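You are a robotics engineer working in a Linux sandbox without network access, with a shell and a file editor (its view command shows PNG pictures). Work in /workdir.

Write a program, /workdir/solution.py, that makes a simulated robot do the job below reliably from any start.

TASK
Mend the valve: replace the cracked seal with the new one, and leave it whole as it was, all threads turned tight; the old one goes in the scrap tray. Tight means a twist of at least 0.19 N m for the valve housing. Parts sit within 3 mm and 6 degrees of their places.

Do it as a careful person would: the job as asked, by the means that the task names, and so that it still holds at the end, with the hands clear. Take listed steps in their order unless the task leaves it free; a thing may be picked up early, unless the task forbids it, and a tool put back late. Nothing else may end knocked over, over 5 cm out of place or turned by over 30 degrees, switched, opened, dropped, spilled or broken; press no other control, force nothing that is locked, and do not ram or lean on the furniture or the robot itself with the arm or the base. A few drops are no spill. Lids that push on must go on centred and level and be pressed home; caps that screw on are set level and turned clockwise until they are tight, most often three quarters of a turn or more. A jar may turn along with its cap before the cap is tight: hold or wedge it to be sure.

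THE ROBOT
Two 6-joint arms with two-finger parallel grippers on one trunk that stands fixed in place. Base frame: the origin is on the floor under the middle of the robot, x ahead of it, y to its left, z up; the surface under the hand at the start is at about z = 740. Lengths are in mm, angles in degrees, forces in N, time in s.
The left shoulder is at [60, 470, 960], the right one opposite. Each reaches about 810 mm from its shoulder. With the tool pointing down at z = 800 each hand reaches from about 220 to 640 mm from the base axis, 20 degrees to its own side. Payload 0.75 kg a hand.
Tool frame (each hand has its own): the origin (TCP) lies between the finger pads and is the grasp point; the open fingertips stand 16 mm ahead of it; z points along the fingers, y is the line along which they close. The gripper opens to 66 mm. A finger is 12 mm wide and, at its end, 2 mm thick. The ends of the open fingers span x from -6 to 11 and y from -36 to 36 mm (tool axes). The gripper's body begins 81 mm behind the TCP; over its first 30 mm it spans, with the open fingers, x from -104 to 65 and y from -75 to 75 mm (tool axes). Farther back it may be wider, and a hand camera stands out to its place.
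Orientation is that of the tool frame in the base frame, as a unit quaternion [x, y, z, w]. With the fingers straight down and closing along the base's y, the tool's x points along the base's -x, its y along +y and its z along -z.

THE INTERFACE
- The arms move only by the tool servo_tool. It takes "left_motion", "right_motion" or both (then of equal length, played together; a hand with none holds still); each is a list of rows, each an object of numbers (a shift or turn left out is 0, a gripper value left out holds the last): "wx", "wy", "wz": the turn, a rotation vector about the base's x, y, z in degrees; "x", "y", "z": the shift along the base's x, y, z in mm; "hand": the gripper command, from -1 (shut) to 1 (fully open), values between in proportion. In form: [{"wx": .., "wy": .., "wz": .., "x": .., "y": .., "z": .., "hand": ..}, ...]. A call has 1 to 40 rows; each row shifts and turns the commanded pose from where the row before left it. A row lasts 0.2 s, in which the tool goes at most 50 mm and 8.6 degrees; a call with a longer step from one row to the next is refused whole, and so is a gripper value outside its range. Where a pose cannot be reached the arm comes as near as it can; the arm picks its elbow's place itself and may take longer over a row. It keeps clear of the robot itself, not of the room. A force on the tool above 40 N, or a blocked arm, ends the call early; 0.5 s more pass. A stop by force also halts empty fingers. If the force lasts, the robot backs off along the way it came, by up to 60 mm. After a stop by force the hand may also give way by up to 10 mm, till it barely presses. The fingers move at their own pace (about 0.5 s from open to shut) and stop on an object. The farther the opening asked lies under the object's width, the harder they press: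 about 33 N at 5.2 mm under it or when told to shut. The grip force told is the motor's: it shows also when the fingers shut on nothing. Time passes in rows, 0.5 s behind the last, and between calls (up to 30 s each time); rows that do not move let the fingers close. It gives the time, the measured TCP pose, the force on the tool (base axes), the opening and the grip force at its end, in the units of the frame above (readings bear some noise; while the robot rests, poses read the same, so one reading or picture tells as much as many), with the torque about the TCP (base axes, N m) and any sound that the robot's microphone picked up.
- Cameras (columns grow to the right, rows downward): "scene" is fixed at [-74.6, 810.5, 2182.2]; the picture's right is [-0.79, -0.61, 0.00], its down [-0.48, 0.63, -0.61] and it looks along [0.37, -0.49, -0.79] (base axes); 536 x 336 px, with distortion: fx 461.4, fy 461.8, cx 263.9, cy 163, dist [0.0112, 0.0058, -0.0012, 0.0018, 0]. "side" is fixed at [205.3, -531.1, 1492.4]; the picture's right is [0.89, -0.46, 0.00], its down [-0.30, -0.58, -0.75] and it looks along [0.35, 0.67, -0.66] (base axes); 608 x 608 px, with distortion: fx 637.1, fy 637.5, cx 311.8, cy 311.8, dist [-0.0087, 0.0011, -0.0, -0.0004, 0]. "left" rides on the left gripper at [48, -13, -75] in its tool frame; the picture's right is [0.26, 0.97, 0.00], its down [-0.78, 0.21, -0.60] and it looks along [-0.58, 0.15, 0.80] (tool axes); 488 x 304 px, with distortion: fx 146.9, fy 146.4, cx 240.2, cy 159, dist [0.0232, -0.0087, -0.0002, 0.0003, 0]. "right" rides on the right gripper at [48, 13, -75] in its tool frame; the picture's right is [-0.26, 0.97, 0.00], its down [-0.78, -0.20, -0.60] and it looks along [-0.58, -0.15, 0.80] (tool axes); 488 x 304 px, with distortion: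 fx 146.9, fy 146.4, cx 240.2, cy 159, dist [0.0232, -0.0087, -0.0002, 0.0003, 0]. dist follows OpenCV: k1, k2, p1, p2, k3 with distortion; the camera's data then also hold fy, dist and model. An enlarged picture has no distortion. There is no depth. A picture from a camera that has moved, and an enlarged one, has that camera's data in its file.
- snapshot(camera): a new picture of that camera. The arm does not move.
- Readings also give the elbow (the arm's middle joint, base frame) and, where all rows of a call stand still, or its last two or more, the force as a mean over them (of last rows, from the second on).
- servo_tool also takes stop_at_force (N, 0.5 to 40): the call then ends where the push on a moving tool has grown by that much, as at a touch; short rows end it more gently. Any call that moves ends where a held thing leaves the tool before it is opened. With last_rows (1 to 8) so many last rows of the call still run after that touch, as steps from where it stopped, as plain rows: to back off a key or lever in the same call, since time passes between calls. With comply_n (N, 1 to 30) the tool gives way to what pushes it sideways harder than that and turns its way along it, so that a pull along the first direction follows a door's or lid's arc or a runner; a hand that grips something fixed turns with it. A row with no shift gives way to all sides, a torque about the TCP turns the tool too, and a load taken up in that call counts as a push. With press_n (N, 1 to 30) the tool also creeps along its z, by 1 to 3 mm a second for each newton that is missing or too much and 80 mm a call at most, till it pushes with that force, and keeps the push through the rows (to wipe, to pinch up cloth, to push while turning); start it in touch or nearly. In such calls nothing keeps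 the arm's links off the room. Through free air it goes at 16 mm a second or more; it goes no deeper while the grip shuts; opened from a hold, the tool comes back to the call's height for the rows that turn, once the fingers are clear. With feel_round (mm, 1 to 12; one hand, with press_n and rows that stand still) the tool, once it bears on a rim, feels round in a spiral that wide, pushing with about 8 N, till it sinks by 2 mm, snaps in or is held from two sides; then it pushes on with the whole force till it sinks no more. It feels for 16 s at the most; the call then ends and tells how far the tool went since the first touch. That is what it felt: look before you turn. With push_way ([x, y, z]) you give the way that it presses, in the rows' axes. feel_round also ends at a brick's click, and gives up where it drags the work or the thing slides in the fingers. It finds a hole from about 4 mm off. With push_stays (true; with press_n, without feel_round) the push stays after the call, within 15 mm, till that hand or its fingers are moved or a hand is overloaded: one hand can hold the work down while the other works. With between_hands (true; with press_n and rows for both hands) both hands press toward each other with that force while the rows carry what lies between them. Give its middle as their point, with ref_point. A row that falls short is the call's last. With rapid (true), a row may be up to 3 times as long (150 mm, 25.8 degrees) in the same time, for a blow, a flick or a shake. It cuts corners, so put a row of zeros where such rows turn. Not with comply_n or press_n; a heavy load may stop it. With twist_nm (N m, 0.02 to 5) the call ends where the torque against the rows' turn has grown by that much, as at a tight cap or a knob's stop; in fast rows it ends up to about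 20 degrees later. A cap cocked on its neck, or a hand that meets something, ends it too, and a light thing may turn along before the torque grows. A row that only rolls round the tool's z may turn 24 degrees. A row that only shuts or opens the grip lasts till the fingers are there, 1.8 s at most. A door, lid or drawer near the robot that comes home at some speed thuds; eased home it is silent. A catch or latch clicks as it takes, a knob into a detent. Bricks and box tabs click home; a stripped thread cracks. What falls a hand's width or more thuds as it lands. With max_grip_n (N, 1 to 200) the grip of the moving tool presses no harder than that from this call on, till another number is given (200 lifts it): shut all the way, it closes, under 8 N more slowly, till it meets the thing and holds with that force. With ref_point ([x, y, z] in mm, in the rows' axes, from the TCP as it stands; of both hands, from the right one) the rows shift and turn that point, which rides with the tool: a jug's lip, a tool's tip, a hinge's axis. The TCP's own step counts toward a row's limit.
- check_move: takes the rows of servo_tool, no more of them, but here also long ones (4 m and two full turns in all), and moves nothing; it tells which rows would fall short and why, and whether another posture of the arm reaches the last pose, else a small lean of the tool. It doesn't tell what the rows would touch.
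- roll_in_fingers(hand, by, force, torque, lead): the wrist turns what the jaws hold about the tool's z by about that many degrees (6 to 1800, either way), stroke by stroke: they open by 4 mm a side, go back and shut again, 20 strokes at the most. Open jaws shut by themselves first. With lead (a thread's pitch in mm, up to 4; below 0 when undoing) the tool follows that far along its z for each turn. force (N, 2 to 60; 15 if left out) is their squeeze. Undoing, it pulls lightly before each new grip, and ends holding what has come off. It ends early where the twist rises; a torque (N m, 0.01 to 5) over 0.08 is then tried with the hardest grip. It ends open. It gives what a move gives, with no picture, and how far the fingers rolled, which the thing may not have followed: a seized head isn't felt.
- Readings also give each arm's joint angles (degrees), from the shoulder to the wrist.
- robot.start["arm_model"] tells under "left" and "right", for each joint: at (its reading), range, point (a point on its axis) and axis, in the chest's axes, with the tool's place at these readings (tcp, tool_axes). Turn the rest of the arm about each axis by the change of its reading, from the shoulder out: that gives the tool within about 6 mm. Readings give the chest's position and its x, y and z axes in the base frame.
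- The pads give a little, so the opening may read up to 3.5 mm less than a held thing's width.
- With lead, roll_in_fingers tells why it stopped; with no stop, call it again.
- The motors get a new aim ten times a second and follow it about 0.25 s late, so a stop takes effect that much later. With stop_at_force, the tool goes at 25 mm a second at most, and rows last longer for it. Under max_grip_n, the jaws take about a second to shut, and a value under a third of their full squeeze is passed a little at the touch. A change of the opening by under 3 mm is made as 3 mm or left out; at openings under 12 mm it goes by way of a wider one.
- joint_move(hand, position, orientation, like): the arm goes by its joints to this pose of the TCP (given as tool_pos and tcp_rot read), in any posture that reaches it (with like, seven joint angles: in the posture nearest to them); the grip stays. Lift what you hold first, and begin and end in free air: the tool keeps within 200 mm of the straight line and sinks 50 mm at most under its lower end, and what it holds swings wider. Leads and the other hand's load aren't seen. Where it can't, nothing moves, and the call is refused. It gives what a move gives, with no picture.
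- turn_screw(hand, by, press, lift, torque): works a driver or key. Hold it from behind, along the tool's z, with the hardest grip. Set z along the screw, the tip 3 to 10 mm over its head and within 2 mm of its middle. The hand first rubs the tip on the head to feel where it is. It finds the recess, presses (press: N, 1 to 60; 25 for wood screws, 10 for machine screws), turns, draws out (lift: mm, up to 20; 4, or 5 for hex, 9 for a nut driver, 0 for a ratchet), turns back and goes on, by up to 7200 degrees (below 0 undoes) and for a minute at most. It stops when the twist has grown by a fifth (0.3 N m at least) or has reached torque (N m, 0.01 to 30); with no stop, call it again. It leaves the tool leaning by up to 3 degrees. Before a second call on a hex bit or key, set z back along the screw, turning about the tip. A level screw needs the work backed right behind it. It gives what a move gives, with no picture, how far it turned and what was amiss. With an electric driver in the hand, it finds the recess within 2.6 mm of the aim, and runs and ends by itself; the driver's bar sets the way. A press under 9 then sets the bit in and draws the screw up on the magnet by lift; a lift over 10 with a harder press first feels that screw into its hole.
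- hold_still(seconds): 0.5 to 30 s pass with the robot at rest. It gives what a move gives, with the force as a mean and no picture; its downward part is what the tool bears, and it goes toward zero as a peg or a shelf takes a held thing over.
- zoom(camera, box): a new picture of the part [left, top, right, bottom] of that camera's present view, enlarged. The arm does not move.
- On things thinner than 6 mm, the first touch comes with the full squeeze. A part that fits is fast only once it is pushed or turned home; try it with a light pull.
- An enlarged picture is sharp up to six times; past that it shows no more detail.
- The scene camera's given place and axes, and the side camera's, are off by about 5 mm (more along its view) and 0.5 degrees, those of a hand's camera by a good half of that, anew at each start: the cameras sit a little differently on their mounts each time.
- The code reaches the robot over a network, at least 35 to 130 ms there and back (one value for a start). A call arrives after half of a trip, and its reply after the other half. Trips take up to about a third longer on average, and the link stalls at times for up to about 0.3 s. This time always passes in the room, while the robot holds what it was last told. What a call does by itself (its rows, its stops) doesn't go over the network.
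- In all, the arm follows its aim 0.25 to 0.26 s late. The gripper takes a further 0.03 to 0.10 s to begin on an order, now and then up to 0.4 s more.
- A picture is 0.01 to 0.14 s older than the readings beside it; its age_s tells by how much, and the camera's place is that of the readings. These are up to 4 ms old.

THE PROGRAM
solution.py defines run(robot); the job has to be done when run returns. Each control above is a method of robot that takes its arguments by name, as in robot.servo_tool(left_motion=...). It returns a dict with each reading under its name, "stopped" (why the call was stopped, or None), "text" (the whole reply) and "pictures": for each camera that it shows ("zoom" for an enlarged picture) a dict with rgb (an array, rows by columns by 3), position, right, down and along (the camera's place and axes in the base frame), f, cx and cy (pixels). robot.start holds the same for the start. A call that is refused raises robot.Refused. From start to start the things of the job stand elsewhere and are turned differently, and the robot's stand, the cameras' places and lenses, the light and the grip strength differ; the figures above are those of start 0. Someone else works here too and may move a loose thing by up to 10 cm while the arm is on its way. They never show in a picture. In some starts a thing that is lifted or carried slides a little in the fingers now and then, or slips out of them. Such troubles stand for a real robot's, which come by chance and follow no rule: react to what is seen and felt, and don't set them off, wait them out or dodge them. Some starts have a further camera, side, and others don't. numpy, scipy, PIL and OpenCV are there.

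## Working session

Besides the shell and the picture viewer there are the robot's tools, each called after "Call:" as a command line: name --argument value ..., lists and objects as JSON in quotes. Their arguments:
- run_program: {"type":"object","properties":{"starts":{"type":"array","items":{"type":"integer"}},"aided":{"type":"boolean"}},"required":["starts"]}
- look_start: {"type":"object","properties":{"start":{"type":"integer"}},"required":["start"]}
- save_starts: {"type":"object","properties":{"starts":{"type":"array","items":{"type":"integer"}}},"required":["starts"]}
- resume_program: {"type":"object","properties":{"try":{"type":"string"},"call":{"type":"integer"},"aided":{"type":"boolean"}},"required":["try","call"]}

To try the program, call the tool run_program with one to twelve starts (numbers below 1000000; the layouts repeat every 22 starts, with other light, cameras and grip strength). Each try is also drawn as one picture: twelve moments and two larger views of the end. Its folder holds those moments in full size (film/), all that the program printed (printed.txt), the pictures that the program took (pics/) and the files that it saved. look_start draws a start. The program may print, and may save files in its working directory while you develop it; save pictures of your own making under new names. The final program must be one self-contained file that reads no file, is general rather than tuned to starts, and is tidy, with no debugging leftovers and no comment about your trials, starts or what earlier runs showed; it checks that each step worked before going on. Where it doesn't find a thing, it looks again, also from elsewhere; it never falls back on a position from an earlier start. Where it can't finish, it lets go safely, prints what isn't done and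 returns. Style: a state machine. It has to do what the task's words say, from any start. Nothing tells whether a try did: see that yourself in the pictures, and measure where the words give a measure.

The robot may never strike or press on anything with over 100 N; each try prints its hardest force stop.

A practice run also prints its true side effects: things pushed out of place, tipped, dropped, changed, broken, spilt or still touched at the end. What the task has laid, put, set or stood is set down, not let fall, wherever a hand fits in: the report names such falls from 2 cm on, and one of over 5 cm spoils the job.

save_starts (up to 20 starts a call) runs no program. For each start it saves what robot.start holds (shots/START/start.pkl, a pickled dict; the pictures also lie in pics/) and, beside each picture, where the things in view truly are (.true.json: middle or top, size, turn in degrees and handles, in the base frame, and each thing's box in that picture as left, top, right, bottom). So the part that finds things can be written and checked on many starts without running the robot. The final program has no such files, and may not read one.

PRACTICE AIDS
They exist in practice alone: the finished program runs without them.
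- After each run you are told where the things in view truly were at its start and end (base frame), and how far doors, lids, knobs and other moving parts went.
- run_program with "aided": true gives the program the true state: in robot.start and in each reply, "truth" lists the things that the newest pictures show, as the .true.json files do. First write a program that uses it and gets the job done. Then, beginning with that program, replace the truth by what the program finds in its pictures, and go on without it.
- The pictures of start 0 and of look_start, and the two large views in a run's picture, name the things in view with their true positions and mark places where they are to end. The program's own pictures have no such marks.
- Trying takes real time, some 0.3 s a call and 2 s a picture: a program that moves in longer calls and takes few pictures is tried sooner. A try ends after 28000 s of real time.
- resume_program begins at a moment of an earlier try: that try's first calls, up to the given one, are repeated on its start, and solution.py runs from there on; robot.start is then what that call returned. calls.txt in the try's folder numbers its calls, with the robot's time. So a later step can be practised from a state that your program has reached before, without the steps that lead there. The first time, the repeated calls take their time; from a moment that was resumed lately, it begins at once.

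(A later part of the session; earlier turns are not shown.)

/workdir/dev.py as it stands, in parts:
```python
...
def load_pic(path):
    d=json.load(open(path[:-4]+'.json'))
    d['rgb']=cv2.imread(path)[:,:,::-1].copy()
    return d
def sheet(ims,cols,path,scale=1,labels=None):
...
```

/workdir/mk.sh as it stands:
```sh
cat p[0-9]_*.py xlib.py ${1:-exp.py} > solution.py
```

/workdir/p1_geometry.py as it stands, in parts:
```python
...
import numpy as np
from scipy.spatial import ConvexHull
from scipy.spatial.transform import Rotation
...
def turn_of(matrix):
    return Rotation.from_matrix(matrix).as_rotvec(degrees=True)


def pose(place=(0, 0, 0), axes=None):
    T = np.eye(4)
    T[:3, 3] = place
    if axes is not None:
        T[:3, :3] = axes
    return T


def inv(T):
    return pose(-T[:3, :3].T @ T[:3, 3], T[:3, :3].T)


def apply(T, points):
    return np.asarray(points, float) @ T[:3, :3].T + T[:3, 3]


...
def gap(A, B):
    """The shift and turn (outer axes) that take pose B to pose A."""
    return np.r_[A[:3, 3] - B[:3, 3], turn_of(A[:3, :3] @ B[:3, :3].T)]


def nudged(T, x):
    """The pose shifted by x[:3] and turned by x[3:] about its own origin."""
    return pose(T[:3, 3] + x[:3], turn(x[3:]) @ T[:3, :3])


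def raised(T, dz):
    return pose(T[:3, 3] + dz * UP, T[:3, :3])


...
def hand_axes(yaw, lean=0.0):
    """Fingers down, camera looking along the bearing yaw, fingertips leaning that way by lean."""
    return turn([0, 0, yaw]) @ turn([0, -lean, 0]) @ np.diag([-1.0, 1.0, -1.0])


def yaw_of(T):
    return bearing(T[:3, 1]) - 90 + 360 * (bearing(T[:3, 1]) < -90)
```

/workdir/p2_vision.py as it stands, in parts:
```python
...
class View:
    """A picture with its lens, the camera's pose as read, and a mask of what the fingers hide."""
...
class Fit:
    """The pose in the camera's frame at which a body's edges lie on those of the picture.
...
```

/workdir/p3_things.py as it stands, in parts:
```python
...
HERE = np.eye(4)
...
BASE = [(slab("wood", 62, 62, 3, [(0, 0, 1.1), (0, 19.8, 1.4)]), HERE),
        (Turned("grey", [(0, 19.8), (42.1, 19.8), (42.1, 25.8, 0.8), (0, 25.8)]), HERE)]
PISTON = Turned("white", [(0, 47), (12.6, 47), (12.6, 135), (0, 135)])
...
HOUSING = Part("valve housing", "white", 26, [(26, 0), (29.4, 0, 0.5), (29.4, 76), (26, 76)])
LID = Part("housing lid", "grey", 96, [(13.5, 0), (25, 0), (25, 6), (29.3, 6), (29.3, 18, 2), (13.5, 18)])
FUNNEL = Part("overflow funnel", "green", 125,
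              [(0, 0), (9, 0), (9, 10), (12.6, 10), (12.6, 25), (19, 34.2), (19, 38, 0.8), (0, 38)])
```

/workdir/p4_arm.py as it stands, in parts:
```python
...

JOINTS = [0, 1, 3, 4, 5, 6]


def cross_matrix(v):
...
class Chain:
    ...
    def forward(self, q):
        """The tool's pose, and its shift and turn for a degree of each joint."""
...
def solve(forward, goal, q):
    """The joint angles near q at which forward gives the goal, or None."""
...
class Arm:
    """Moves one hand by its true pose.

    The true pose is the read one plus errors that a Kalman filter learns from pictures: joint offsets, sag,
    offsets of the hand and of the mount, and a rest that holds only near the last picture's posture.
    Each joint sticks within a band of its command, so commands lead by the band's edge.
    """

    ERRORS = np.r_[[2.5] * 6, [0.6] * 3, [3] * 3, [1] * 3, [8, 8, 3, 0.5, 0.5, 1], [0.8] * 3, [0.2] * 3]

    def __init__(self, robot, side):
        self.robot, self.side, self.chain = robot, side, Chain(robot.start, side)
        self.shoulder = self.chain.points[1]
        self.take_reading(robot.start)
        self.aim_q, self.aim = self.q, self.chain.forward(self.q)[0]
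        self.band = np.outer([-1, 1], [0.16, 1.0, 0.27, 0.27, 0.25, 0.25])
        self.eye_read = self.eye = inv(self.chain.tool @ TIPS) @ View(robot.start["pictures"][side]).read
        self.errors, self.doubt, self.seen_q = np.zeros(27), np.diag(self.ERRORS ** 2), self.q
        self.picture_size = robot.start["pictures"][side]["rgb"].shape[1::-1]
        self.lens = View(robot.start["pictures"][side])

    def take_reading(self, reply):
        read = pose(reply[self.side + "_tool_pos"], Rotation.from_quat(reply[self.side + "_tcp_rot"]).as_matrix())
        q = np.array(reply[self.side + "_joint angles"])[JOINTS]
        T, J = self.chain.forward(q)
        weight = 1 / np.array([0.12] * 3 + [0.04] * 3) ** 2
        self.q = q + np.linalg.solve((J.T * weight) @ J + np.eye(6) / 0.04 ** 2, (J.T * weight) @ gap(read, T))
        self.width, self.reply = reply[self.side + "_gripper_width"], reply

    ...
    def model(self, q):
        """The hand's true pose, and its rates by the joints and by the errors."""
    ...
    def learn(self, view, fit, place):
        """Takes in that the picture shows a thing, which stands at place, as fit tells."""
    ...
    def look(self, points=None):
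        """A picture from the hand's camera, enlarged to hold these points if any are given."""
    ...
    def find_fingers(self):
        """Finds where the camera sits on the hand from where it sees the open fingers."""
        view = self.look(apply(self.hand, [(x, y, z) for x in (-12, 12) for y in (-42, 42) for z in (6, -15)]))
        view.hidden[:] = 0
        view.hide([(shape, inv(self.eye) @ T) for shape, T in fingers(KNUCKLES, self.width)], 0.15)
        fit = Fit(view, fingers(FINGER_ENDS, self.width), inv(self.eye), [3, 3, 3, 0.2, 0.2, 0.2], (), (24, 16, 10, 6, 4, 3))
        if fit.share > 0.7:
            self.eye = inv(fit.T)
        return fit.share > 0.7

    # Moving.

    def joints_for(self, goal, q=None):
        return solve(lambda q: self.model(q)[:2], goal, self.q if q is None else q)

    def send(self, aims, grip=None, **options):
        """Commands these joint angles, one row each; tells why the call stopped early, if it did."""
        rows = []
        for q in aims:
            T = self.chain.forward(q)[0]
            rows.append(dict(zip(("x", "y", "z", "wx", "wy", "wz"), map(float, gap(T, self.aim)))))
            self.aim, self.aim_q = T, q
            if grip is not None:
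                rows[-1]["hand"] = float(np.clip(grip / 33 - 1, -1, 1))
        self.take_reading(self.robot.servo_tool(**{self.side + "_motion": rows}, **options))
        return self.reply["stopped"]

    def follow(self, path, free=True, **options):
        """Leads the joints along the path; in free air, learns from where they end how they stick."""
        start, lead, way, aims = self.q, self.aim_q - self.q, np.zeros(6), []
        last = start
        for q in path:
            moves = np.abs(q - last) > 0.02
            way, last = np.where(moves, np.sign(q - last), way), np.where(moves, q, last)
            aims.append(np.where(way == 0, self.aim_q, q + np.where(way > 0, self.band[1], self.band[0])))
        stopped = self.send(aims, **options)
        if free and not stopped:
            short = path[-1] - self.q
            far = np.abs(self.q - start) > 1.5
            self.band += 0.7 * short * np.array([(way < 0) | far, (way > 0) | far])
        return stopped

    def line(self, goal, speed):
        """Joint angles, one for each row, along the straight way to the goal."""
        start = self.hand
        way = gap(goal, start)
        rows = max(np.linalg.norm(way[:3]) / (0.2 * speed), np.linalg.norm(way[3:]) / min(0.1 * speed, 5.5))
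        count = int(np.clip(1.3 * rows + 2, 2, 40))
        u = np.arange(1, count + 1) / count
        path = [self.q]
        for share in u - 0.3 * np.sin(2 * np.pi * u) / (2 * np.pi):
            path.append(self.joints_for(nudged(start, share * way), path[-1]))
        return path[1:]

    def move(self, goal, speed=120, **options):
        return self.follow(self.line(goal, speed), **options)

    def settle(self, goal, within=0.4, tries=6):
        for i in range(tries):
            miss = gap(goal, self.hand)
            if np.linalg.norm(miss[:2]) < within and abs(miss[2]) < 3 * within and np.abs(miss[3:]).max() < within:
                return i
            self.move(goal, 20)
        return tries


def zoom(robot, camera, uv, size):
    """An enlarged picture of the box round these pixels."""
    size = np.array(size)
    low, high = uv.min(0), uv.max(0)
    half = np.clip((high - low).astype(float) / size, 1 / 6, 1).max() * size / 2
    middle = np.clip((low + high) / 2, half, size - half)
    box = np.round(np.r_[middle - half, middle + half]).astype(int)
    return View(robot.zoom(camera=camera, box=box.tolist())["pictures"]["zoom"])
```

```bash
cd /workdir && python3 - <<'EOF'
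s=open('p4_arm.py').read()
a=s.index('    # Moving.'); b=s.index('def zoom(')
new='''    # Moving.

    def joints_for(self, goal, q=None):
        return solve(lambda q: self.model(q)[:2], goal, self.q if q is None else q)

    def lead_rates(self, q, way):
        """How the lead that each joint's command needs, going that way, depends on the lags."""
        T, J = self.chain.forward(q)
        offset = np.linalg.solve(J.T @ J + 1e-4 * np.eye(6), J.T) @ block_diag(np.eye(3), T[:3, :3])
        return np.hstack([offset, np.diag(J[2] / 8), np.diag(way), np.eye(6)])

    def command(self, q, way=STILL):
        return q + self.lead_rates(q, way) @ self.lags

    def send(self, aims, grip=None, **options):
        """Commands these joint angles, one row each; tells why the call stopped early, if it did."""
        rows = []
        for q in aims:
            T = self.chain.forward(q)[0]
            rows.append(dict(zip(("x", "y", "z", "wx", "wy", "wz"), map(float, gap(T, self.aim)))))
            self.aim, self.aim_q = T, q
            if grip is not None:
                rows[-1]["hand"] = float(np.clip(grip / 33 - 1, -1, 1))
        self.take_reading(self.robot.servo_tool(**{self.side + "_motion": rows}, **options))
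        return self.reply["stopped"]

    def follow(self, path, free=True, **options):
        """Leads the joints along the path and eases them; in free air, learns the lags from where they end."""
        start, last, way, aims = self.q, self.q, STILL, []
        for q in path:
            moves = np.abs(q - last) > 0.03
            way, last = np.where(moves, np.sign(q - last), way), np.where(moves, q, last)
            aims.append(self.command(q, way))
        stopped = self.send(aims + [aims[-1]] * 2 + [self.command(path[-1])], **options)
        drift = 0.02 + 0.004 * np.abs(path[-1] - start).max()
        self.lag_doubt[18:, 18:] += np.diag(drift * self.LAGS[18:] / 0.2) ** 2
        if free and not stopped:
            A = self.lead_rates(self.q, way)[way != 0]
            noise = np.diag(self.STICKING[way != 0] ** 2)
            gain = self.lag_doubt @ A.T @ np.linalg.inv(A @ self.lag_doubt @ A.T + noise)
            self.lags = self.lags + gain @ ((aims[-1] - self.q)[way != 0] - A @ self.lags)
            self.lag_doubt = self.lag_doubt - gain @ A @ self.lag_doubt
        return stopped

    def line(self, goal, speed):
        """Joint angles, one for each row, along the straight way to the goal."""
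        start = self.hand
        way = gap(goal, start)
        rows = max(np.linalg.norm(way[:3]) / (0.2 * speed), np.linalg.norm(way[3:]) / min(0.1 * speed, 5.0))
        count = int(np.clip(1.3 * rows + 2, 2, 37))
        u = np.arange(1, count + 1) / count
        path = [self.q]
        for share in u - 0.3 * np.sin(2 * np.pi * u) / (2 * np.pi):
            path.append(self.joints_for(nudged(start, share * way), path[-1]))
        return path[1:]

    def move(self, goal, speed=120, **options):
        return self.follow(self.line(goal, speed), **options)

    def settle(self, goal, within=0.4, tries=8):
        """Closes the last gap: by the whole arm, and the last millimetre by the wrist alone."""
        for i in range(tries):
            T, J, _ = self.model(self.q)
            miss = gap(goal, T)
            if np.linalg.norm(miss[:2]) > 1.5 or abs(miss[2]) > 2 or np.abs(miss[3:]).max() > 0.8:
                self.move(goal, 20)
            elif np.linalg.norm(miss[:2]) > within:
                self.follow([self.q + np.r_[0, 0, 0, np.linalg.solve(J[[0, 1, 5], 3:], [*miss[:2], 0])]])
            else:
                return i
        return tries


'''
s=s[:a]+new+s[b:]
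s=s.replace('''JOINTS = [0, 1, 3, 4, 5, 6]
''','''JOINTS = [0, 1, 3, 4, 5, 6]
STILL = np.zeros(6)
''')
s=s.replace('''        self.band = np.outer([-1, 1], [0.16, 1.0, 0.27, 0.27, 0.25, 0.25])
''','''        self.lags = np.r_[np.zeros(12), 0.16, 1.05, 0.3, 0.2, 0.2, 0.3, np.zeros(6)]
        self.lag_doubt = np.diag(self.LAGS ** 2)
''')
s=s.replace('''[0.8] * 3, [0.2] * 3]
''','''[0.8] * 3, [0.2] * 3]
    LAGS = np.r_[4, 4, 8, 0.7, 0.7, 0.4, [0.6] * 6, 0.04, 0.2, 0.08, 0.08, 0.08, 0.08, 0.05, 0.3, 0.2, 0.1, 0.1, 0.1]
    STICKING = np.array([0.06, 0.12, 0.12, 0.1, 0.12, 0.15])
''')
open('p4_arm.py','w').write(s)
s=open('p1_geometry.py').read()
s=s.replace('from scipy.spatial import ConvexHull','from scipy.linalg import block_diag\nfrom scipy.spatial import ConvexHull')
open('p1_geometry.py','w').write(s)
EOF
cat > exp.py <<'EOF'
def run(robot):
    V=[t for t in robot.start['truth'] if t['name']=='valve housing'][0]['centre']; V=np.array([V[0],V[1],740.])
    a=Arm(robot,'left')
    rng=np.random.default_rng(0); first=[];n=[];last=[];down=[];creep=[]
    for off in ([-60,0,220],[0,0,190],[-100,80,110],[-150,-40,100],[0,0,200]):
        for i in range(5):
            G=pose(V+off+rng.normal(size=3)*[6,12,10],hand_axes(rng.normal()*6,rng.normal()*3))
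            a.move(G,100 if i==0 else 40); first.append(gap(a.hand,G)); n.append(a.settle(G)); last.append(gap(a.hand,G))
            h=a.hand; a.take_reading(robot.hold_still(seconds=3)); creep.append(gap(a.hand,h))
            h=a.hand; a.move(raised(h,-15),30); down.append(gap(a.hand,raised(h,-15)))
            print(first[-1],n[-1],last[-1][:5],down[-1][:5])
    for nm,x in (('first',first[2:]),('last',last),('creep',creep),('down',down)): print(nm,'rms',np.sqrt(np.mean(np.square(x),0)),'max',np.abs(x).max(0))
    print(n); print(a.lags)
EOF
sh mk.sh
```

```text
(no output)
```

Call:
run_program --starts '[0,13]' --aided true

```text
start 0: the program ran to its end; ended at 293 s after 136 calls; force stops 0; side effects: none; picture: runs/009_start0/film.png
truly, at the start (base frame, mm): valve piston middle [570.0, 260.0, 822.0], turned -90.0 degrees; new seal middle [489.0, 21.0, 762.0], turned -112.0 degrees; backing collar middle [570.0, 260.0, 799.0], turned -90.0 degrees; valve housing middle [570.0, 260.0, 804.0], turned -90.0 degrees; housing lid middle [570.0, 260.0, 845.0], turned -90.0 degrees; overflow funnel middle [570.0, 260.0, 884.0], turned -90.0 degrees; scrap top [570.0, -230.0, 744.0], turned -90.0 degrees; seal stand middle [489.0, 21.0, 753.0], turned -112.0 degrees; scrap tray middle [570.0, -230.0, 752.0], turned -90.0 degrees
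truly, at the end (base frame, mm): valve piston middle [570.0, 260.0, 822.0], turned -90.0 degrees; new seal middle [489.0, 21.0, 762.0], turned -112.0 degrees; backing collar middle [570.0, 260.0, 799.0], turned -90.0 degrees; valve housing middle [570.0, 260.0, 804.0], turned -90.0 degrees; housing lid middle [570.0, 260.0, 845.0], turned -90.0 degrees; overflow funnel middle [570.0, 260.0, 884.0], turned -90.0 degrees; scrap top [570.0, -230.0, 744.0], turned -90.0 degrees; leaflet middle [824.0, 149.0, 873.0], turned -87.0 degrees; seal stand middle [489.0, 21.0, 753.0], turned -112.0 degrees; scrap tray middle [570.0, -230.0, 752.0], turned -90.0 degrees
0.15 -3.81  0.16  0.51  0.14] 1 [ 0.34  0.17 -1.03  0.07  0.07] [ 1.29 -0.76  2.84 -0.18 -0.43]
[ 0.62 -0.79  0.46 -0.1  -0.23  0.  ] 4 [ 0.04 -0.32  0.74  0.02 -0.15] [-0.08 -0.04  2.63 -0.05 -0.09]
[ 0.21  0.75  2.03  0.05 -0.12  0.08] 6 [ 0.36  0.15 -0.04 -0.02 -0.25] [ 0.98 -0.39  2.96 -0.12 -0.3 ]
[-0.56  0.39 -2.1   0.09  0.15 -0.14] 1 [-0.    0.23  0.3  -0.01  0.01] [-0.02 -0.14  1.66 -0.07 -0.11]
[-0.37  0.21 -1.01 -0.07 -0.14  0.05] 1 [-0.05  0.12 -0.71 -0.08 -0.22] [ 0.87 -0.25 -0.45  0.07  0.01]
[ 1.16 -0.29  0.63 -0.09 -0.11 -0.35] 1 [ 0.03 -0.17  0.64 -0.09  0.21] [ 0.22 -0.1  -0.56 -0.02  0.03]
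[ 0.92 -0.33  0.99 -0.1  -0.3  -0.12] 1 [-0.17 -0.04  1.12  0.01  0.02] [ 1.44 -0.6  -1.01  0.09  0.09]
[-0.73 -0.02  0.68 -0.03  0.1  -0.1 ] 2 [-0.2   0.09  0.63  0.01 -0.06] [-0.27  0.08  0.31 -0.02  0.19]
[ 0.08  0.32  1.1   0.19 -0.15 -0.17] 0 [ 0.08  0.32  1.1   0.19 -0.15] [-0.91  0.66 -0.44  0.02  0.28]
[-1.2   1.33  0.12 -0.08  0.05  0.25] 1 [ 0.19  0.09 -0.41 -0.06 -0.02] [-0.88 -0.11 -0.92 -0.12  0.12]
[ 0.21 -1.5   0.43 -0.09 -0.15 -0.09] 5 [ 0.21 -0.14  0.03 -0.03 -0.09] [-0.04 -0.65 -0.47 -0.15  0.01]
[ 2.15 -0.51  0.1  -0.14 -0.16  0.02] 4 [ 0.3   0.03  0.94 -0.03  0.05] [-0.84  0.46 -0.75  0.15  0.08]
[-0.45  0.11  0.08 -0.11  0.03  0.16] 5 [-0.06  0.02  0.78 -0.07 -0.07] [-0.98  0.27 -0.43  0.06  0.13]
[-0.9  -1.39  0.99 -0.17 -0.07  0.03] 1 [ 0.23 -0.12  0.37  0.06 -0.13] [-0.2  -0.32 -2.06 -0.05  0.03]
[-0.64  0.57  0.7   0.16 -0.01 -0.16] 1 [-0.15 -0.18  0.5  -0.02 -0.22] [-0.82  0.19 -1.38 -0.04  0.11]
[ 0.08 -0.18  0.08 -0.13  0.09  0.05] 0 [ 0.08 -0.18  0.08 -0.13  0.09] [-0.88  0.39 -1.55  0.01  0.02]
[ 1.01  0.77  0.04  0.08 -0.01  0.05] 3 [-0.26  0.21  0.5  -0.1   0.29] [-0.17  0.16 -1.86  0.01 -0.06]
[-0.73 -0.78 -0.06 -0.15  0.04  0.18] 8 [ 0.56 -0.3   0.73 -0.16 -0.26] [ 1.34 -0.79  2.13 -0.2  -0.45]
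[-0.25  0.1   2.07 -0.08 -0.23  0.07] 1 [-0.33  0.07  1.07 -0.23 -0.12] [ 0.42 -0.1  -3.23  0.02  0.08]
first rms [0.77 0.77 1.27 0.11 0.17 0.15] max [2.15 1.64 3.81 0.19 0.51 0.35]
last rms [0.23 0.18 0.77 0.14 0.16 0.15] max [0.56 0.32 1.53 0.43 0.29 0.39]
creep rms [0.28 0.18 0.46 0.04 0.06 0.03] max [0.6  0.47 0.96 0.09 0.13 0.09]
down rms [0.74 0.4  1.59 0.1  0.17 0.1 ] max [1.44 0.79 3.23 0.22 0.45 0.27]
[3, 1, 4, 2, 1, 4, 1, 4, 6, 1, 1, 1, 1, 2, 0, 1, 5, 4, 5, 1, 1, 0, 3, 8, 1]
[ 1.88 -1.44 -7.15 -0.25  0.9   0.02  0.    1.07 -0.1   0.22 -0.11 -0.    0.13  1.08  0.38  0.15  0.2   0.26 -0.08  0.22 -1.53 -0.18  0.73 -0.07]

start 13: the program ran to its end; ended at 302 s after 140 calls; force stops 0; side effects: none; picture: runs/009_start13/film.png
truly, at the start (base frame, mm): valve piston middle [470.0, 310.0, 822.0], turned -90.0 degrees; new seal middle [475.0, 83.0, 762.0], turned -67.0 degrees; valve housing middle [470.0, 310.0, 804.0], turned -90.0 degrees; housing lid middle [470.0, 310.0, 845.0], turned -90.0 degrees; overflow funnel middle [470.0, 310.0, 884.0], turned -90.0 degrees; scrap top [470.0, -180.0, 744.0], turned -90.0 degrees; scrap tray middle [470.0, -180.0, 752.0], turned -90.0 degrees
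truly, at the end (base frame, mm): valve piston middle [470.0, 310.0, 822.0], turned -90.0 degrees; new seal middle [475.0, 83.0, 762.0], turned -67.0 degrees; valve housing middle [470.0, 310.0, 804.0], turned -90.0 degrees; housing lid middle [470.0, 310.0, 845.0], turned -90.0 degrees; overflow funnel middle [470.0, 310.0, 884.0], turned -90.0 degrees; scrap top [470.0, -180.0, 744.0], turned -90.0 degrees; seal stand middle [475.0, 83.0, 753.0], turned -67.0 degrees; leaflet middle [744.0, 166.0, 873.0], turned -88.0 degrees; scrap tray middle [470.0, -180.0, 752.0], turned -90.0 degrees
7]
[0.09 0.34 0.52 0.07 0.04 0.2 ] 0 [0.09 0.34 0.52 0.07 0.04] [-1.01  0.35  0.95  0.02  0.15]
[ 0.1  -0.32 -1.34  0.    0.13 -0.09] 0 [ 0.1  -0.32 -1.34  0.    0.13] [ 0.12  0.59  0.47  0.08 -0.  ]
[-0.87  0.21 -1.28  0.19  0.22  0.02] 5 [-0.25  0.04 -0.34  0.3   0.  ] [-0.85 -0.28 -0.15 -0.21  0.08]
[-0.16 -0.02 -1.19 -0.01  0.14 -0.21] 0 [-0.16 -0.02 -1.19 -0.01  0.14] [ 0.75  0.13  0.39  0.07 -0.09]
[ 0.81 -0.21  1.02 -0.08 -0.29 -0.03] 1 [-0.11 -0.31  1.11 -0.02 -0.05] [-0.37 -0.18 -1.1   0.02  0.29]
[ 0.58  0.47  0.74  0.01 -0.25  0.25] 6 [ 0.05  0.33  1.34  0.08 -0.09] [ 0.04  0.17 -1.07  0.13  0.2 ]
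[ 0.09  0.5   0.62  0.1  -0.05 -0.26] 1 [-0.26 -0.04  0.53  0.12 -0.03] [-0.37  0.37 -0.74  0.07  0.16]
[-1.48 -0.73 -1.47  0.08  0.27  0.09] 8 [ 0.35 -0.11  1.18  0.07 -0.2 ] [ 0.4   0.26  0.08  0.02 -0.01]
[ 0.95  0.18  1.    0.06 -0.32  0.25] 2 [-0.09 -0.27  0.85 -0.06 -0.03] [-0.21  0.45 -0.66  0.15  0.29]
[-0.41  0.89 -0.04 -0.13  0.18 -0.09] 3 [ 0.14  0.23  0.19 -0.26  0.1 ] [ 1.21 -0.38 -0.04 -0.11 -0.26]
[-0.19  0.2  -1.01 -0.    0.08 -0.12] 0 [-0.19  0.2  -1.01 -0.    0.08] [ 0.15  0.72 -0.1   0.09 -0.08]
[ 1.32 -0.65  1.82 -0.16 -0.41  0.04] 2 [ 0.01 -0.16  1.79 -0.02 -0.03] [ 0.34 -0.15 -0.12  0.04  0.08]
[-0.34  0.3  -0.18 -0.06  0.05  0.15] 1 [ 0.14  0.08 -0.1  -0.1  -0.06] [-0.14  0.6  -0.14  0.14  0.17]
[-0.2   0.81 -0.63  0.17  0.08  0.01] 4 [-0.07 -0.23 -0.2  -0.09  0.1 ] [ 0.21  0.51 -0.09  0.04 -0.1 ]
[-0.16  0.44  0.54  0.14  0.11  0.17] 8 [ 0.26 -0.3   1.55  0.05 -0.03] [ 0.83  0.14  0.5   0.1  -0.  ]
[-0.07 -0.36 -1.52  0.1  -0.05 -0.06] 0 [-0.07 -0.36 -1.52  0.1  -0.05] [ 0.28  0.05  0.39 -0.16  0.01]
[ 0.11  1.32 -0.89 -0.06  0.09  0.3 ] 3 [-0.03  0.04 -0.54 -0.4   0.09] [ 0.03 -0.58  0.45 -0.15  0.02]
[-1.43  0.06 -1.58 -0.1   0.14  0.13] 2 [-0.16 -0.29 -1.31 -0.19 -0.16] [ 0.55 -0.6   1.44 -0.19 -0.18]
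[-0.15  0.14 -0.37 -0.11  0.04 -0.13] 0 [-0.15  0.14 -0.37 -0.11  0.04] [ 1.24  0.39  0.4   0.08 -0.21]
first rms [0.69 0.53 1.02 0.1  0.18 0.15] max [1.48 1.32 1.82 0.19 0.41 0.3 ]
last rms [0.19 0.22 1.04 0.16 0.13 0.18] max [0.37 0.36 1.79 0.4  0.41 0.48]
creep rms [0.18 0.15 0.28 0.02 0.05 0.03] max [0.42 0.3  0.6  0.09 0.14 0.08]
down rms [0.6  0.4  0.62 0.11 0.14 0.1 ] max [1.24 0.72 1.44 0.21 0.29 0.3 ]
[5, 0, 0, 5, 1, 8, 0, 0, 5, 0, 1, 6, 1, 8, 2, 3, 0, 2, 1, 4, 8, 0, 3, 2, 0]
[ 0.59 -0.86 -3.02 -0.2   0.56 -0.06  0.    0.98  0.01 -0.38  0.69  0.    0.17  0.98  0.31  0.19  0.23  0.27  0.11 -0.29 -0.19 -0.13 -0.06  0.06]
```

```bash
cd /workdir && cat > xlib.py <<'EOF'
import pickle
np.set_printoptions(precision=2,suppress=True,linewidth=200)
def ring(W,r,zs): return apply(W,[(r*np.cos(a),r*np.sin(a),z) for a in np.arange(8)*np.pi/4+np.pi/4 for z in zs])
def valve_body(parts): return BASE+[(PISTON,HERE)]+[(s,raised(T,p.seat)) for p in parts for s,T in p.body]
LOG=[]
def keep(arm,view,tag,**k):
    LOG.append(dict(tag=tag,rgb=view.rgb,f=view.f,c=view.c,dist=view.dist,hidden=view.hidden,camera=view.camera,eye=arm.eye,width=arm.width,**k)); pickle.dump(LOG,open('log.pkl','wb'))
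def see_valve(arm,W,parts,wide=False,others=(),extra=None,tag='valve',quiet=False):
    pts=np.vstack([ring(W,95 if not wide else 125,[0]),ring(W,25,[165])]+([extra] if extra is not None else []))
    view=arm.look(pts); h0=arm.hand
    fit=Fit(view,valve_body(parts),inv(view.camera)@W,[20,20,20,5,5,5] if wide else [5,5,5,1.5,1.5,1.5],others,(35,25,16,10,6,4,3) if wide else (10,6,4,3))
    if fit.share>.5: arm.learn(view,fit,W)
    if not quiet: print('  see share %.2f n %d corr'%(fit.share,fit.count),gap(arm.hand,h0))
    keep(arm,view,tag,T=fit.T,W=W,parts=[p.name for p in parts])
    return view,fit
def status(arm,tag=''):
    r=arm.reply; H=arm.hand
    known=('t:','left','right','chest')
    print(tag,'t',r['t'],H[:3,3].round(1),'tilt',turn_of(H[:3,:3]@hand_axes(yaw_of(H)).T)[:2].round(1),'yaw %.1f'%yaw_of(H),'lead',(arm.aim_q-arm.command(arm.q)).round(1),'F',r[arm.side+'_wrist_force'],'M',r[arm.side+'_moment'],'w',arm.width,r[arm.side+'_finger_force'],r['stopped'] or '',[l for l in r['text'].split('\n') if not l.startswith(known)] or '')
def truth(r,*names): print('  truth',[(t['name'],t['centre'],t['yaw'],t['tilt']) for t in r.get('truth',[]) if any(n in t['name'] for n in names) and 'centre' in t])
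def tr(arm,*names): truth(arm.robot.snapshot(camera=arm.side),*names)
def grip(arm,width,force=200,rows=3): return arm.send([arm.aim_q]*rows,grip=width,max_grip_n=force)
def begin(robot):
    V=[t for t in robot.start['truth'] if t['name']=='valve housing'][0]['centre']; W=pose([V[0],V[1],740]); V=W[:3,3]
    a=Arm(robot,'left'); parts=[HOUSING,LID,FUNNEL]
    a.move(pose(V+[-50,0,220],hand_axes(0))); a.find_fingers(); see_valve(a,W,parts,True,quiet=True)
    for off,yaw,lean in (([-90,90,130],-40,0),([-80,-50,160],30,15),([0,0,190],0,0)):
        a.move(pose(V+off,hand_axes(yaw,lean))); see_valve(a,W,parts,quiet=True)
    return a,W,V
def snap(a,tag,pts=None,**k):
    v=a.look(pts); keep(a,v,tag,**k); return v
EOF
cat > exp.py <<'EOF'
def run(robot):
    a,W,V=begin(robot)
    at=lambda off,yaw=0: pose(V+off,hand_axes(yaw))
    a.settle(at([0,0,175])); see_valve(a,W,[HOUSING,LID,FUNNEL]); a.settle(at([0,0,175]))
    a.move(at([0,0,150]),30); status(a,'down'); grip(a,0,15); status(a,'grip'); snap(a,'fgrip',ring(W,45,[100,170]),W=W)
    for z in (155,160,170,180,200):
        a.move(at([0,0,z]),20,free=False); status(a,'up %d'%z); tr(a,'funnel','piston')
    snap(a,'fheld',ring(W,45,[100,215]),W=W)
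    P=np.array([-40,130,0])
    a.move(at(P+[0,0,200])); a.move(at(P+[0,0,40])); a.settle(at(P+[0,0,35])); snap(a,'fheld',ring(pose(V+P),45,[0,55]))
    for z in (28,25,22,19):
        a.move(at(P+[0,0,z]),20,free=False); status(a,'down %d'%z)
    tr(a,'funnel'); grip(a,66); a.move(at(P+[0,0,70])); tr(a,'funnel'); snap(a,'funnel',ring(pose(V+P),40,[0,40]))
    a.move(at(P+[0,0,170])); a.move(at([0,0,170])); see_valve(a,W,[HOUSING,LID]); a.settle(at([0,0,140]))
    a.move(at([0,0,118]),30); a.settle(at([0,0,118]));a.move(at([0,0,104]),30); status(a,'down'); grip(a,0,25); status(a,'grip'); snap(a,'lgrip',ring(W,45,[70,140]),W=W)
    for z in (109,114,124,134,160):
        a.move(at([0,0,z]),20,free=False); status(a,'up %d'%z); tr(a,'lid','piston')
    snap(a,'lheld',ring(W,45,[70,175]),W=W)
EOF
sh mk.sh
```

```text
(no output)
```

Call:
run_program --starts '[1]' --aided true

```text
start 1: the program crashed; ended at 44 s after 30 calls; force stops 0; side effects: none; picture: runs/010_start1/film.png
truly, at the start (base frame, mm): valve piston middle [520.0, 310.0, 822.0], turned -90.0 degrees; new seal middle [532.0, 38.0, 762.0], turned -80.0 degrees; valve housing middle [520.0, 310.0, 804.0], turned -90.0 degrees; housing lid middle [520.0, 310.0, 845.0], turned -90.0 degrees; overflow funnel middle [520.0, 310.0, 884.0], turned -90.0 degrees; cracked seal middle [520.0, 310.0, 789.0], turned -90.0 degrees; scrap top [520.0, -180.0, 744.0], turned -90.0 degrees; seal stand middle [532.0, 38.0, 753.0], turned -80.0 degrees; scrap tray middle [520.0, -180.0, 752.0], turned -90.0 degrees
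truly, at the end (base frame, mm): valve piston middle [515.0, 321.0, 835.0], turned -94.0 degrees; new seal middle [532.0, 38.0, 762.0], turned -80.0 degrees; backing collar middle [517.0, 316.0, 812.0], turned -94.0 degrees; valve float middle [512.0, 327.0, 856.0], turned -93.0 degrees; valve housing middle [520.0, 310.0, 804.0], turned -90.0 degrees; housing lid middle [510.0, 333.0, 876.0], turned -93.0 degrees; overflow funnel middle [508.0, 338.0, 894.0], turned -94.0 degrees; cracked seal middle [519.0, 312.0, 803.0], turned -94.0 degrees; scrap top [520.0, -180.0, 744.0], turned -90.0 degrees; seal stand middle [532.0, 38.0, 753.0], turned -80.0 degrees; scrap tray middle [520.0, -180.0, 752.0], turned -90.0 degrees; leaflet middle [760.0, 78.0, 873.0], turned -92.0 degrees
.1 lead [-0.  -0.3 -0.  -0.  -0.1  0.1] F [2.4, -1.0, -0.6] M [0.15, 0.19, 0.05] w 37.1 12.6  
  truth [('valve piston', [520.0, 310.0, 824.0], -90.0, 0), ('overflow funnel', [520.0, 310.0, 886.0], -90.0, 0)]
up 160 t 32.0 [518.9 310.3 895.5] tilt [0.2 0.6] yaw -0.0 lead [-0.  -0.5 -0.  -0.  -0.1  0. ] F [5.3, -1.4, -1.5] M [0.08, 0.29, 0.01] w 37.1 13.6  
  truth [('valve piston', [519.0, 310.0, 827.0], -90.0, 0), ('overflow funnel', [520.0, 310.0, 889.0], -90.0, 0)]
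up 170 t 34.5 [517.1 311.  899. ] tilt [0.5 1.2] yaw -0.1 lead [-0.  -1.  -0.5  0.1  0.2  0. ] F [-3.1, -0.1, -9.1] M [-0.05, -0.28, -0.04] w 37.1 13.1  
  truth [('valve piston', [519.0, 311.0, 828.0], -90.0, 1), ('overflow funnel', [519.0, 311.0, 890.0], -90.0, 0)]
up 180 t 37.4 [520.1 309.9 913.4] tilt [0.3 0.7] yaw -0.0 lead [-0.  -0.9  0.3  0.  -0.1  0. ] F [15.0, -5.4, 2.7] M [0.14, 0.35, 0.05] w 37.1 13.3  ['heard: pop']
  truth [('valve piston', [522.0, 309.0, 842.0], -90.0, 1), ('overflow funnel', [521.0, 310.0, 904.0], -90.0, 1)]
up 200 t 40.9 [519.9 310.1 933.1] tilt [0.2 0.7] yaw -0.0 lead [ 0.  -0.8  0.  -0.   0.   0.1] F [-4.8, 1.7, -4.7] M [-0.14, -0.23, 0.0] w 37.1 13.5  
  truth [('valve piston', [521.0, 309.0, 862.0], -90.0, 1), ('overflow funnel', [521.0, 310.0, 924.0], -90.0, 1)]
Traceback (most recent call last):
  File "solution.py", line 649, in run
    a.move(at(P+[0,0,200])); a.move(at(P+[0,0,40])); a.settle(at(P+[0,0,35])); snap(a,'fheld',ring(pose(V+P),45,[0,55]))
                             ~~~~~~^^^^^^^^^^^^^^^^
  File "solution.py", line 583, in move
    return self.follow(self.line(goal, speed), **options)
           ~~~~~~~~~~~^^^^^^^^^^^^^^^^^^^^^^^^^^^^^^^^^^^
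  File "solution.py", line 559, in follow
    stopped = self.send(aims + [aims[-1]] * 2 + [self.command(path[-1])], **options)
  File "solution.py", line 549, in send
    self.take_reading(self.robot.servo_tool(**{self.side + "_motion": rows}, **options))
                      ~~~~~~~~~~~~~~~~~~~~~^^^^^^^^^^^^^^^^^^^^^^^^^^^^^^^^^^^^^^^^^^^^
Refused: row 1 steps farther than a row can; nothing moved
```

```bash
cd /workdir && cat $(ls -d runs/* | tail -1)/printed.txt | cut -c1-260
```

```text
  see share 0.94 n 272 corr [-0.02  0.15 -0.   -0.02 -0.01  0.01]
down t 25.7 [519.1 310.4 889.9] tilt [0.1 0.2] yaw -0.0 lead [ 0.   0.  -0.   0.  -0.2  0. ] F [-13.3, 5.0, -4.1] M [-0.19, -0.28, 0.01] w 65.9 0.0  
grip t 28.0 [519.2 310.2 890.4] tilt [0.  0.2] yaw 0.0 lead [ 0.  -0.   0.1 -0.1 -0.3  0. ] F [-6.6, 3.0, -0.1] M [0.01, -0.2, 0.0] w 37.1 13.4  
up 155 t 29.9 [519.1 310.2 892.3] tilt [0.1 0.4] yaw -0.1 lead [-0.  -0.3 -0.  -0.  -0.1  0.1] F [2.4, -1.0, -0.6] M [0.15, 0.19, 0.05] w 37.1 12.6  
  truth [('valve piston', [520.0, 310.0, 824.0], -90.0, 0), ('overflow funnel', [520.0, 310.0, 886.0], -90.0, 0)]
up 160 t 32.0 [518.9 310.3 895.5] tilt [0.2 0.6] yaw -0.0 lead [-0.  -0.5 -0.  -0.  -0.1  0. ] F [5.3, -1.4, -1.5] M [0.08, 0.29, 0.01] w 37.1 13.6  
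  truth [('valve piston', [519.0, 310.0, 827.0], -90.0, 0), ('overflow funnel', [520.0, 310.0, 889.0], -90.0, 0)]
up 170 t 34.5 [517.1 311.  899. ] tilt [0.5 1.2] yaw -0.1 lead [-0.  -1.  -0.5  0.1  0.2  0. ] F [-3.1, -0.1, -9.1] M [-0.05, -0.28, -0.04] w 37.1 13.1  
  truth [('valve piston', [519.0, 311.0, 828.0], -90.0, 1), ('overflow funnel', [519.0, 311.0, 890.0], -90.0, 0)]
up 180 t 37.4 [520.1 309.9 913.4] tilt [0.3 0.7] yaw -0.0 lead [-0.  -0.9  0.3  0.  -0.1  0. ] F [15.0, -5.4, 2.7] M [0.14, 0.35, 0.05] w 37.1 13.3  ['heard: pop']
  truth [('valve piston', [522.0, 309.0, 842.0], -90.0, 1), ('overflow funnel', [521.0, 310.0, 904.0], -90.0, 1)]
up 200 t 40.9 [519.9 310.1 933.1] tilt [0.2 0.7] yaw -0.0 lead [ 0.  -0.8  0.  -0.   0.   0.1] F [-4.8, 1.7, -4.7] M [-0.14, -0.23, 0.0] w 37.1 13.5  
  truth [('valve piston', [521.0, 309.0, 862.0], -90.0, 1), ('overflow funnel', [521.0, 310.0, 924.0], -90.0, 1)]
Traceback (most recent call last):
  File "solution.py", line 649, in run
    a.move(at(P+[0,0,200])); a.move(at(P+[0,0,40])); a.settle(at(P+[0,0,35])); snap(a,'fheld',ring(pose(V+P),45,[0,55]))
                             ~~~~~~^^^^^^^^^^^^^^^^
  File "solution.py", line 583, in move
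    return self.follow(self.line(goal, speed), **options)
           ~~~~~~~~~~~^^^^^^^^^^^^^^^^^^^^^^^^^^^^^^^^^^^
  File "solution.py", line 559, in follow
    stopped = self.send(aims + [aims[-1]] * 2 + [self.command(path[-1])], **options)
  File "solution.py", line 549, in send
    self.take_reading(self.robot.servo_tool(**{self.side + "_motion": rows}, **options))
                      ~~~~~~~~~~~~~~~~~~~~~^^^^^^^^^^^^^^^^^^^^^^^^^^^^^^^^^^^^^^^^^^^^
Refused: row 1 steps farther than a row can; nothing moved
```

View /workdir/runs/010_start1/film.png

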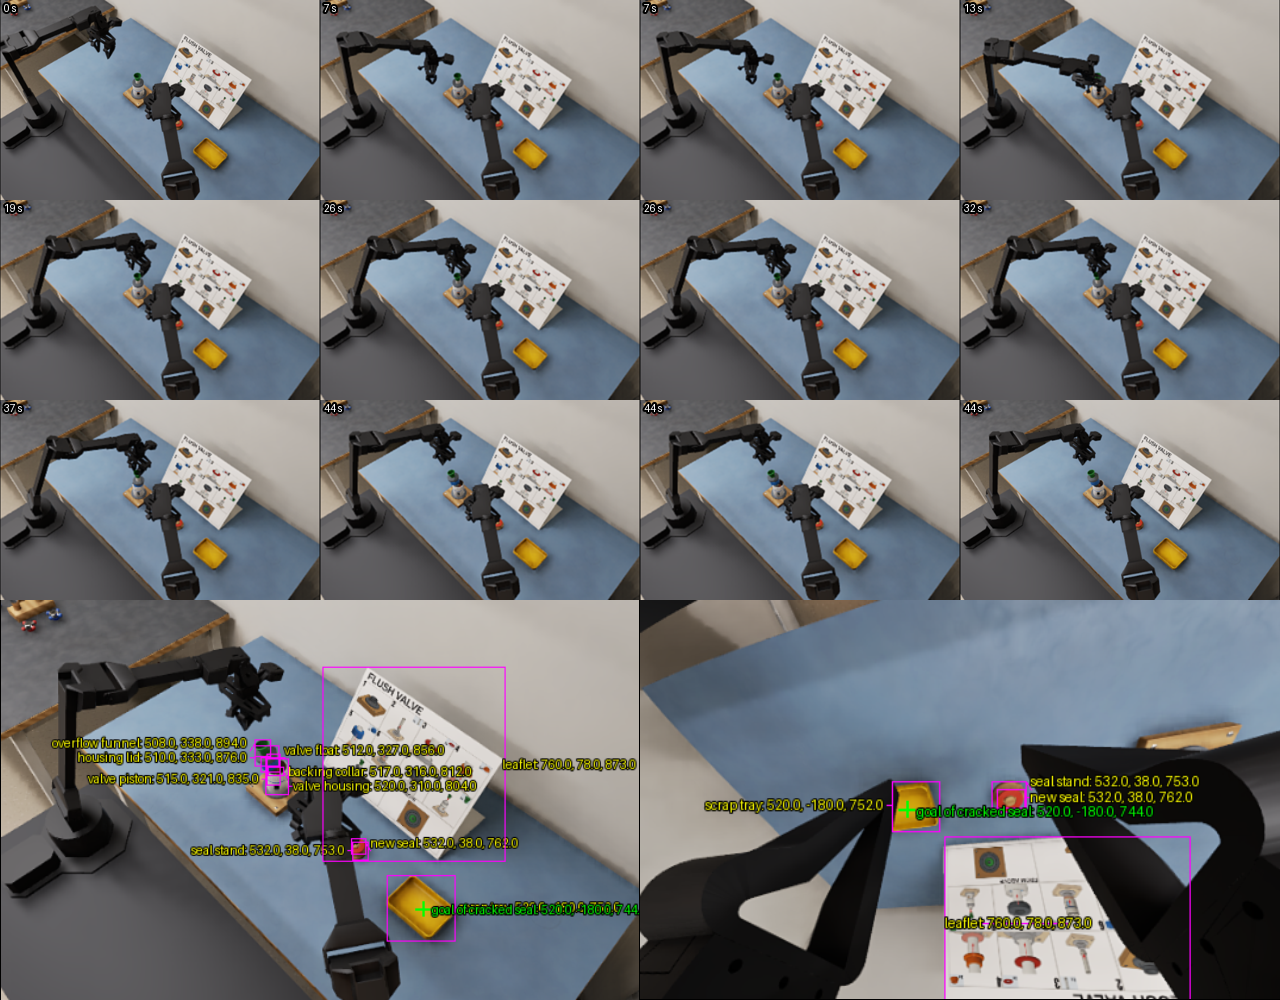

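```bash
cd /workdir && ls runs/010_start1/pics runs/010_start1/film; ls pics | head -30
```

```text
runs/010_start1/film:
00_0s.png
01_7s.png
02_7s.png
03_13s.png
04_19s.png
05_26s.png
06_26s.png
07_32s.png
08_37s.png
09_44s.png
10_44s.png
11_44s.png

runs/010_start1/pics:
000_left.json
000_left.png
000_right.json
000_right.png
000_scene.json
000_scene.png
000_side.json
000_side.png
002_zoom.json
002_zoom.png
003_zoom.json
003_zoom.png
006_zoom.json
006_zoom.png
009_zoom.json
009_zoom.png
011_zoom.json
011_zoom.png
016_zoom.json
016_zoom.png
021_zoom.json
021_zoom.png
023_left.json
023_left.png
026_left.json
026_left.png
028_left.json
028_left.png
031_left.json
031_left.png
033_left.json
033_left.png
034_zoom.json
034_zoom.png
a.png
all_ortho.png
all_scene.png
all_side.png
b.png
```

```bash
cd /workdir && cat > /tmp/a.py <<'EOF'
import sys; sys.path.insert(0,'/workdir')
from dev import *
d='runs/010_start1/pics/'
sheet([load_pic(d+n+'.png')['rgb'] for n in ('011_zoom','021_zoom','033_left','034_zoom')],2,'pics/a.png',1.3)
EOF
python3 /tmp/a.py; ls runs/003_start0/pics runs/004_start0/pics | head -80 | tr '\n' ' '; ls pics
```

```text
runs/003_start0/pics: 000_left.json 000_left.png 000_right.json 000_right.png 000_scene.json 000_scene.png 000_side.json 000_side.png 001_zoom.json 001_zoom.png 002_zoom.json 002_zoom.png 003_zoom.json 003_zoom.png 004_zoom.json 004_zoom.png 005_zoom.json 005_zoom.png 006_zoom.json 006_zoom.png 007_zoom.json 007_zoom.png  runs/004_start0/pics: 000_left.json 000_left.png 000_right.json 000_right.png 000_scene.json 000_scene.png 000_side.json 000_side.png 006_left.json 006_left.png 049_left.json 049_left.png 050_zoom.json 050_zoom.png 051_zoom.json 051_zoom.png 052_zoom.json 052_zoom.png 054_left.json 054_left.png a.png
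all_ortho.png
all_scene.png
all_side.png
b.png
```

View /workdir/pics/a.png

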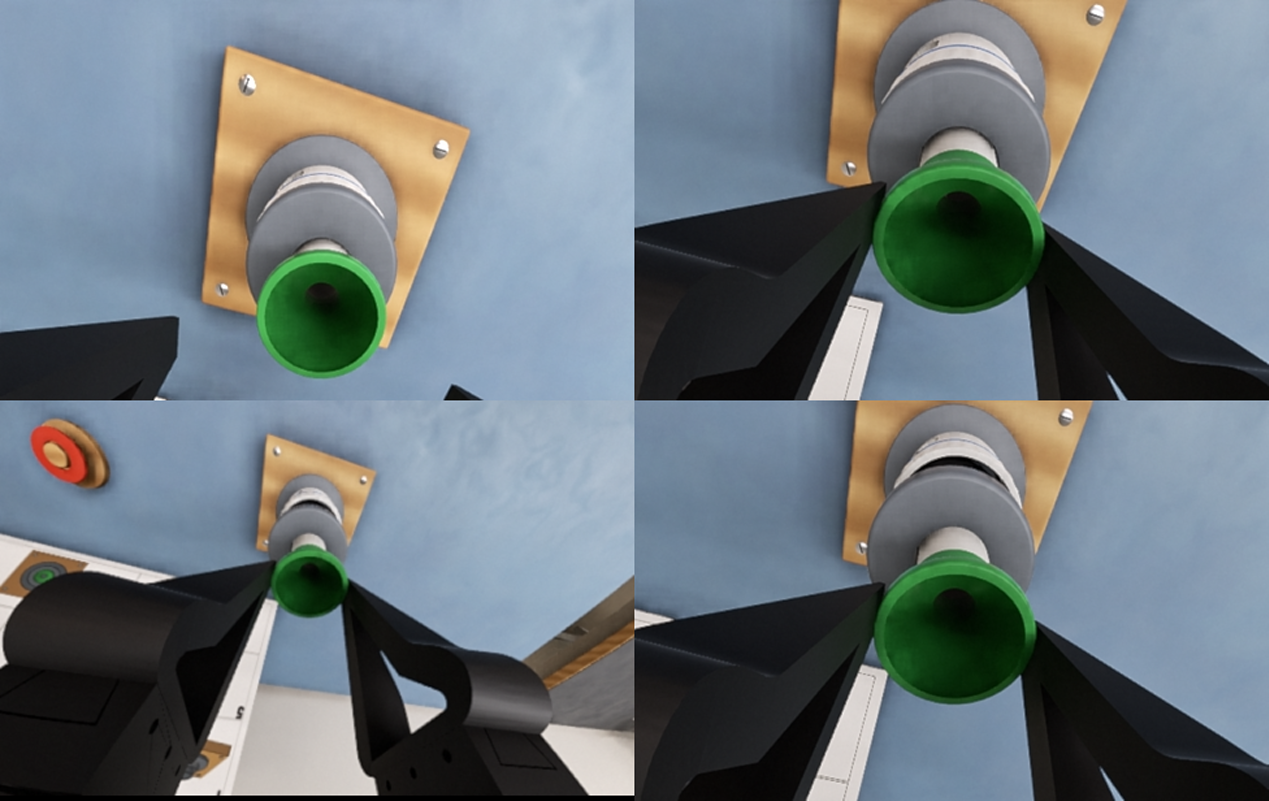

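```bash
cd /workdir && cat > exp.py <<'EOF'
def run(robot):
    L=np.array([800,140,873.]); a=Arm(robot,'right')
    a.move(pose([330,-300,1000],hand_axes(20)))
    cam=View(robot.start['pictures']['side'])
    for box in ([385,140,485,240],[450,170,550,270],[495,200,595,300],[355,200,455,300],[410,220,510,320],[460,250,560,350]):
        robot.zoom(camera='side',box=box)
EOF
sh mk.sh
```

```text
(no output)
```

Call:
run_program --starts '[0]' --aided true

```text
start 0: the program ran to its end; ended at 5 s after 7 calls; force stops 0; side effects: none; picture: runs/011_start0/film.png
truly, at the start (base frame, mm): valve piston middle [570.0, 260.0, 822.0], turned -90.0 degrees; new seal middle [489.0, 21.0, 762.0], turned -112.0 degrees; backing collar middle [570.0, 260.0, 799.0], turned -90.0 degrees; valve housing middle [570.0, 260.0, 804.0], turned -90.0 degrees; housing lid middle [570.0, 260.0, 845.0], turned -90.0 degrees; overflow funnel middle [570.0, 260.0, 884.0], turned -90.0 degrees; scrap top [570.0, -230.0, 744.0], turned -90.0 degrees; seal stand middle [489.0, 21.0, 753.0], turned -112.0 degrees; scrap tray middle [570.0, -230.0, 752.0], turned -90.0 degrees
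truly, at the end (base frame, mm): valve piston middle [570.0, 260.0, 822.0], turned -90.0 degrees; new seal middle [489.0, 21.0, 762.0], turned -112.0 degrees; backing collar middle [570.0, 260.0, 799.0], turned -90.0 degrees; valve housing middle [570.0, 260.0, 804.0], turned -90.0 degrees; housing lid middle [570.0, 260.0, 845.0], turned -90.0 degrees; overflow funnel middle [570.0, 260.0, 884.0], turned -90.0 degrees; scrap top [570.0, -230.0, 744.0], turned -90.0 degrees; scrap tray middle [570.0, -230.0, 752.0], turned -90.0 degrees
```

```bash
cd /workdir && cat > /tmp/a.py <<'EOF'
import sys; sys.path.insert(0,'/workdir')
from dev import *
d=sorted(glob.glob('runs/*'))[-1]
sheet([load_pic(f)['rgb'] for f in sorted(glob.glob(d+'/pics/*zoom.png'))],3,'pics/a.png',0.9)
EOF
python3 /tmp/a.py
```

```text
(no output)
```

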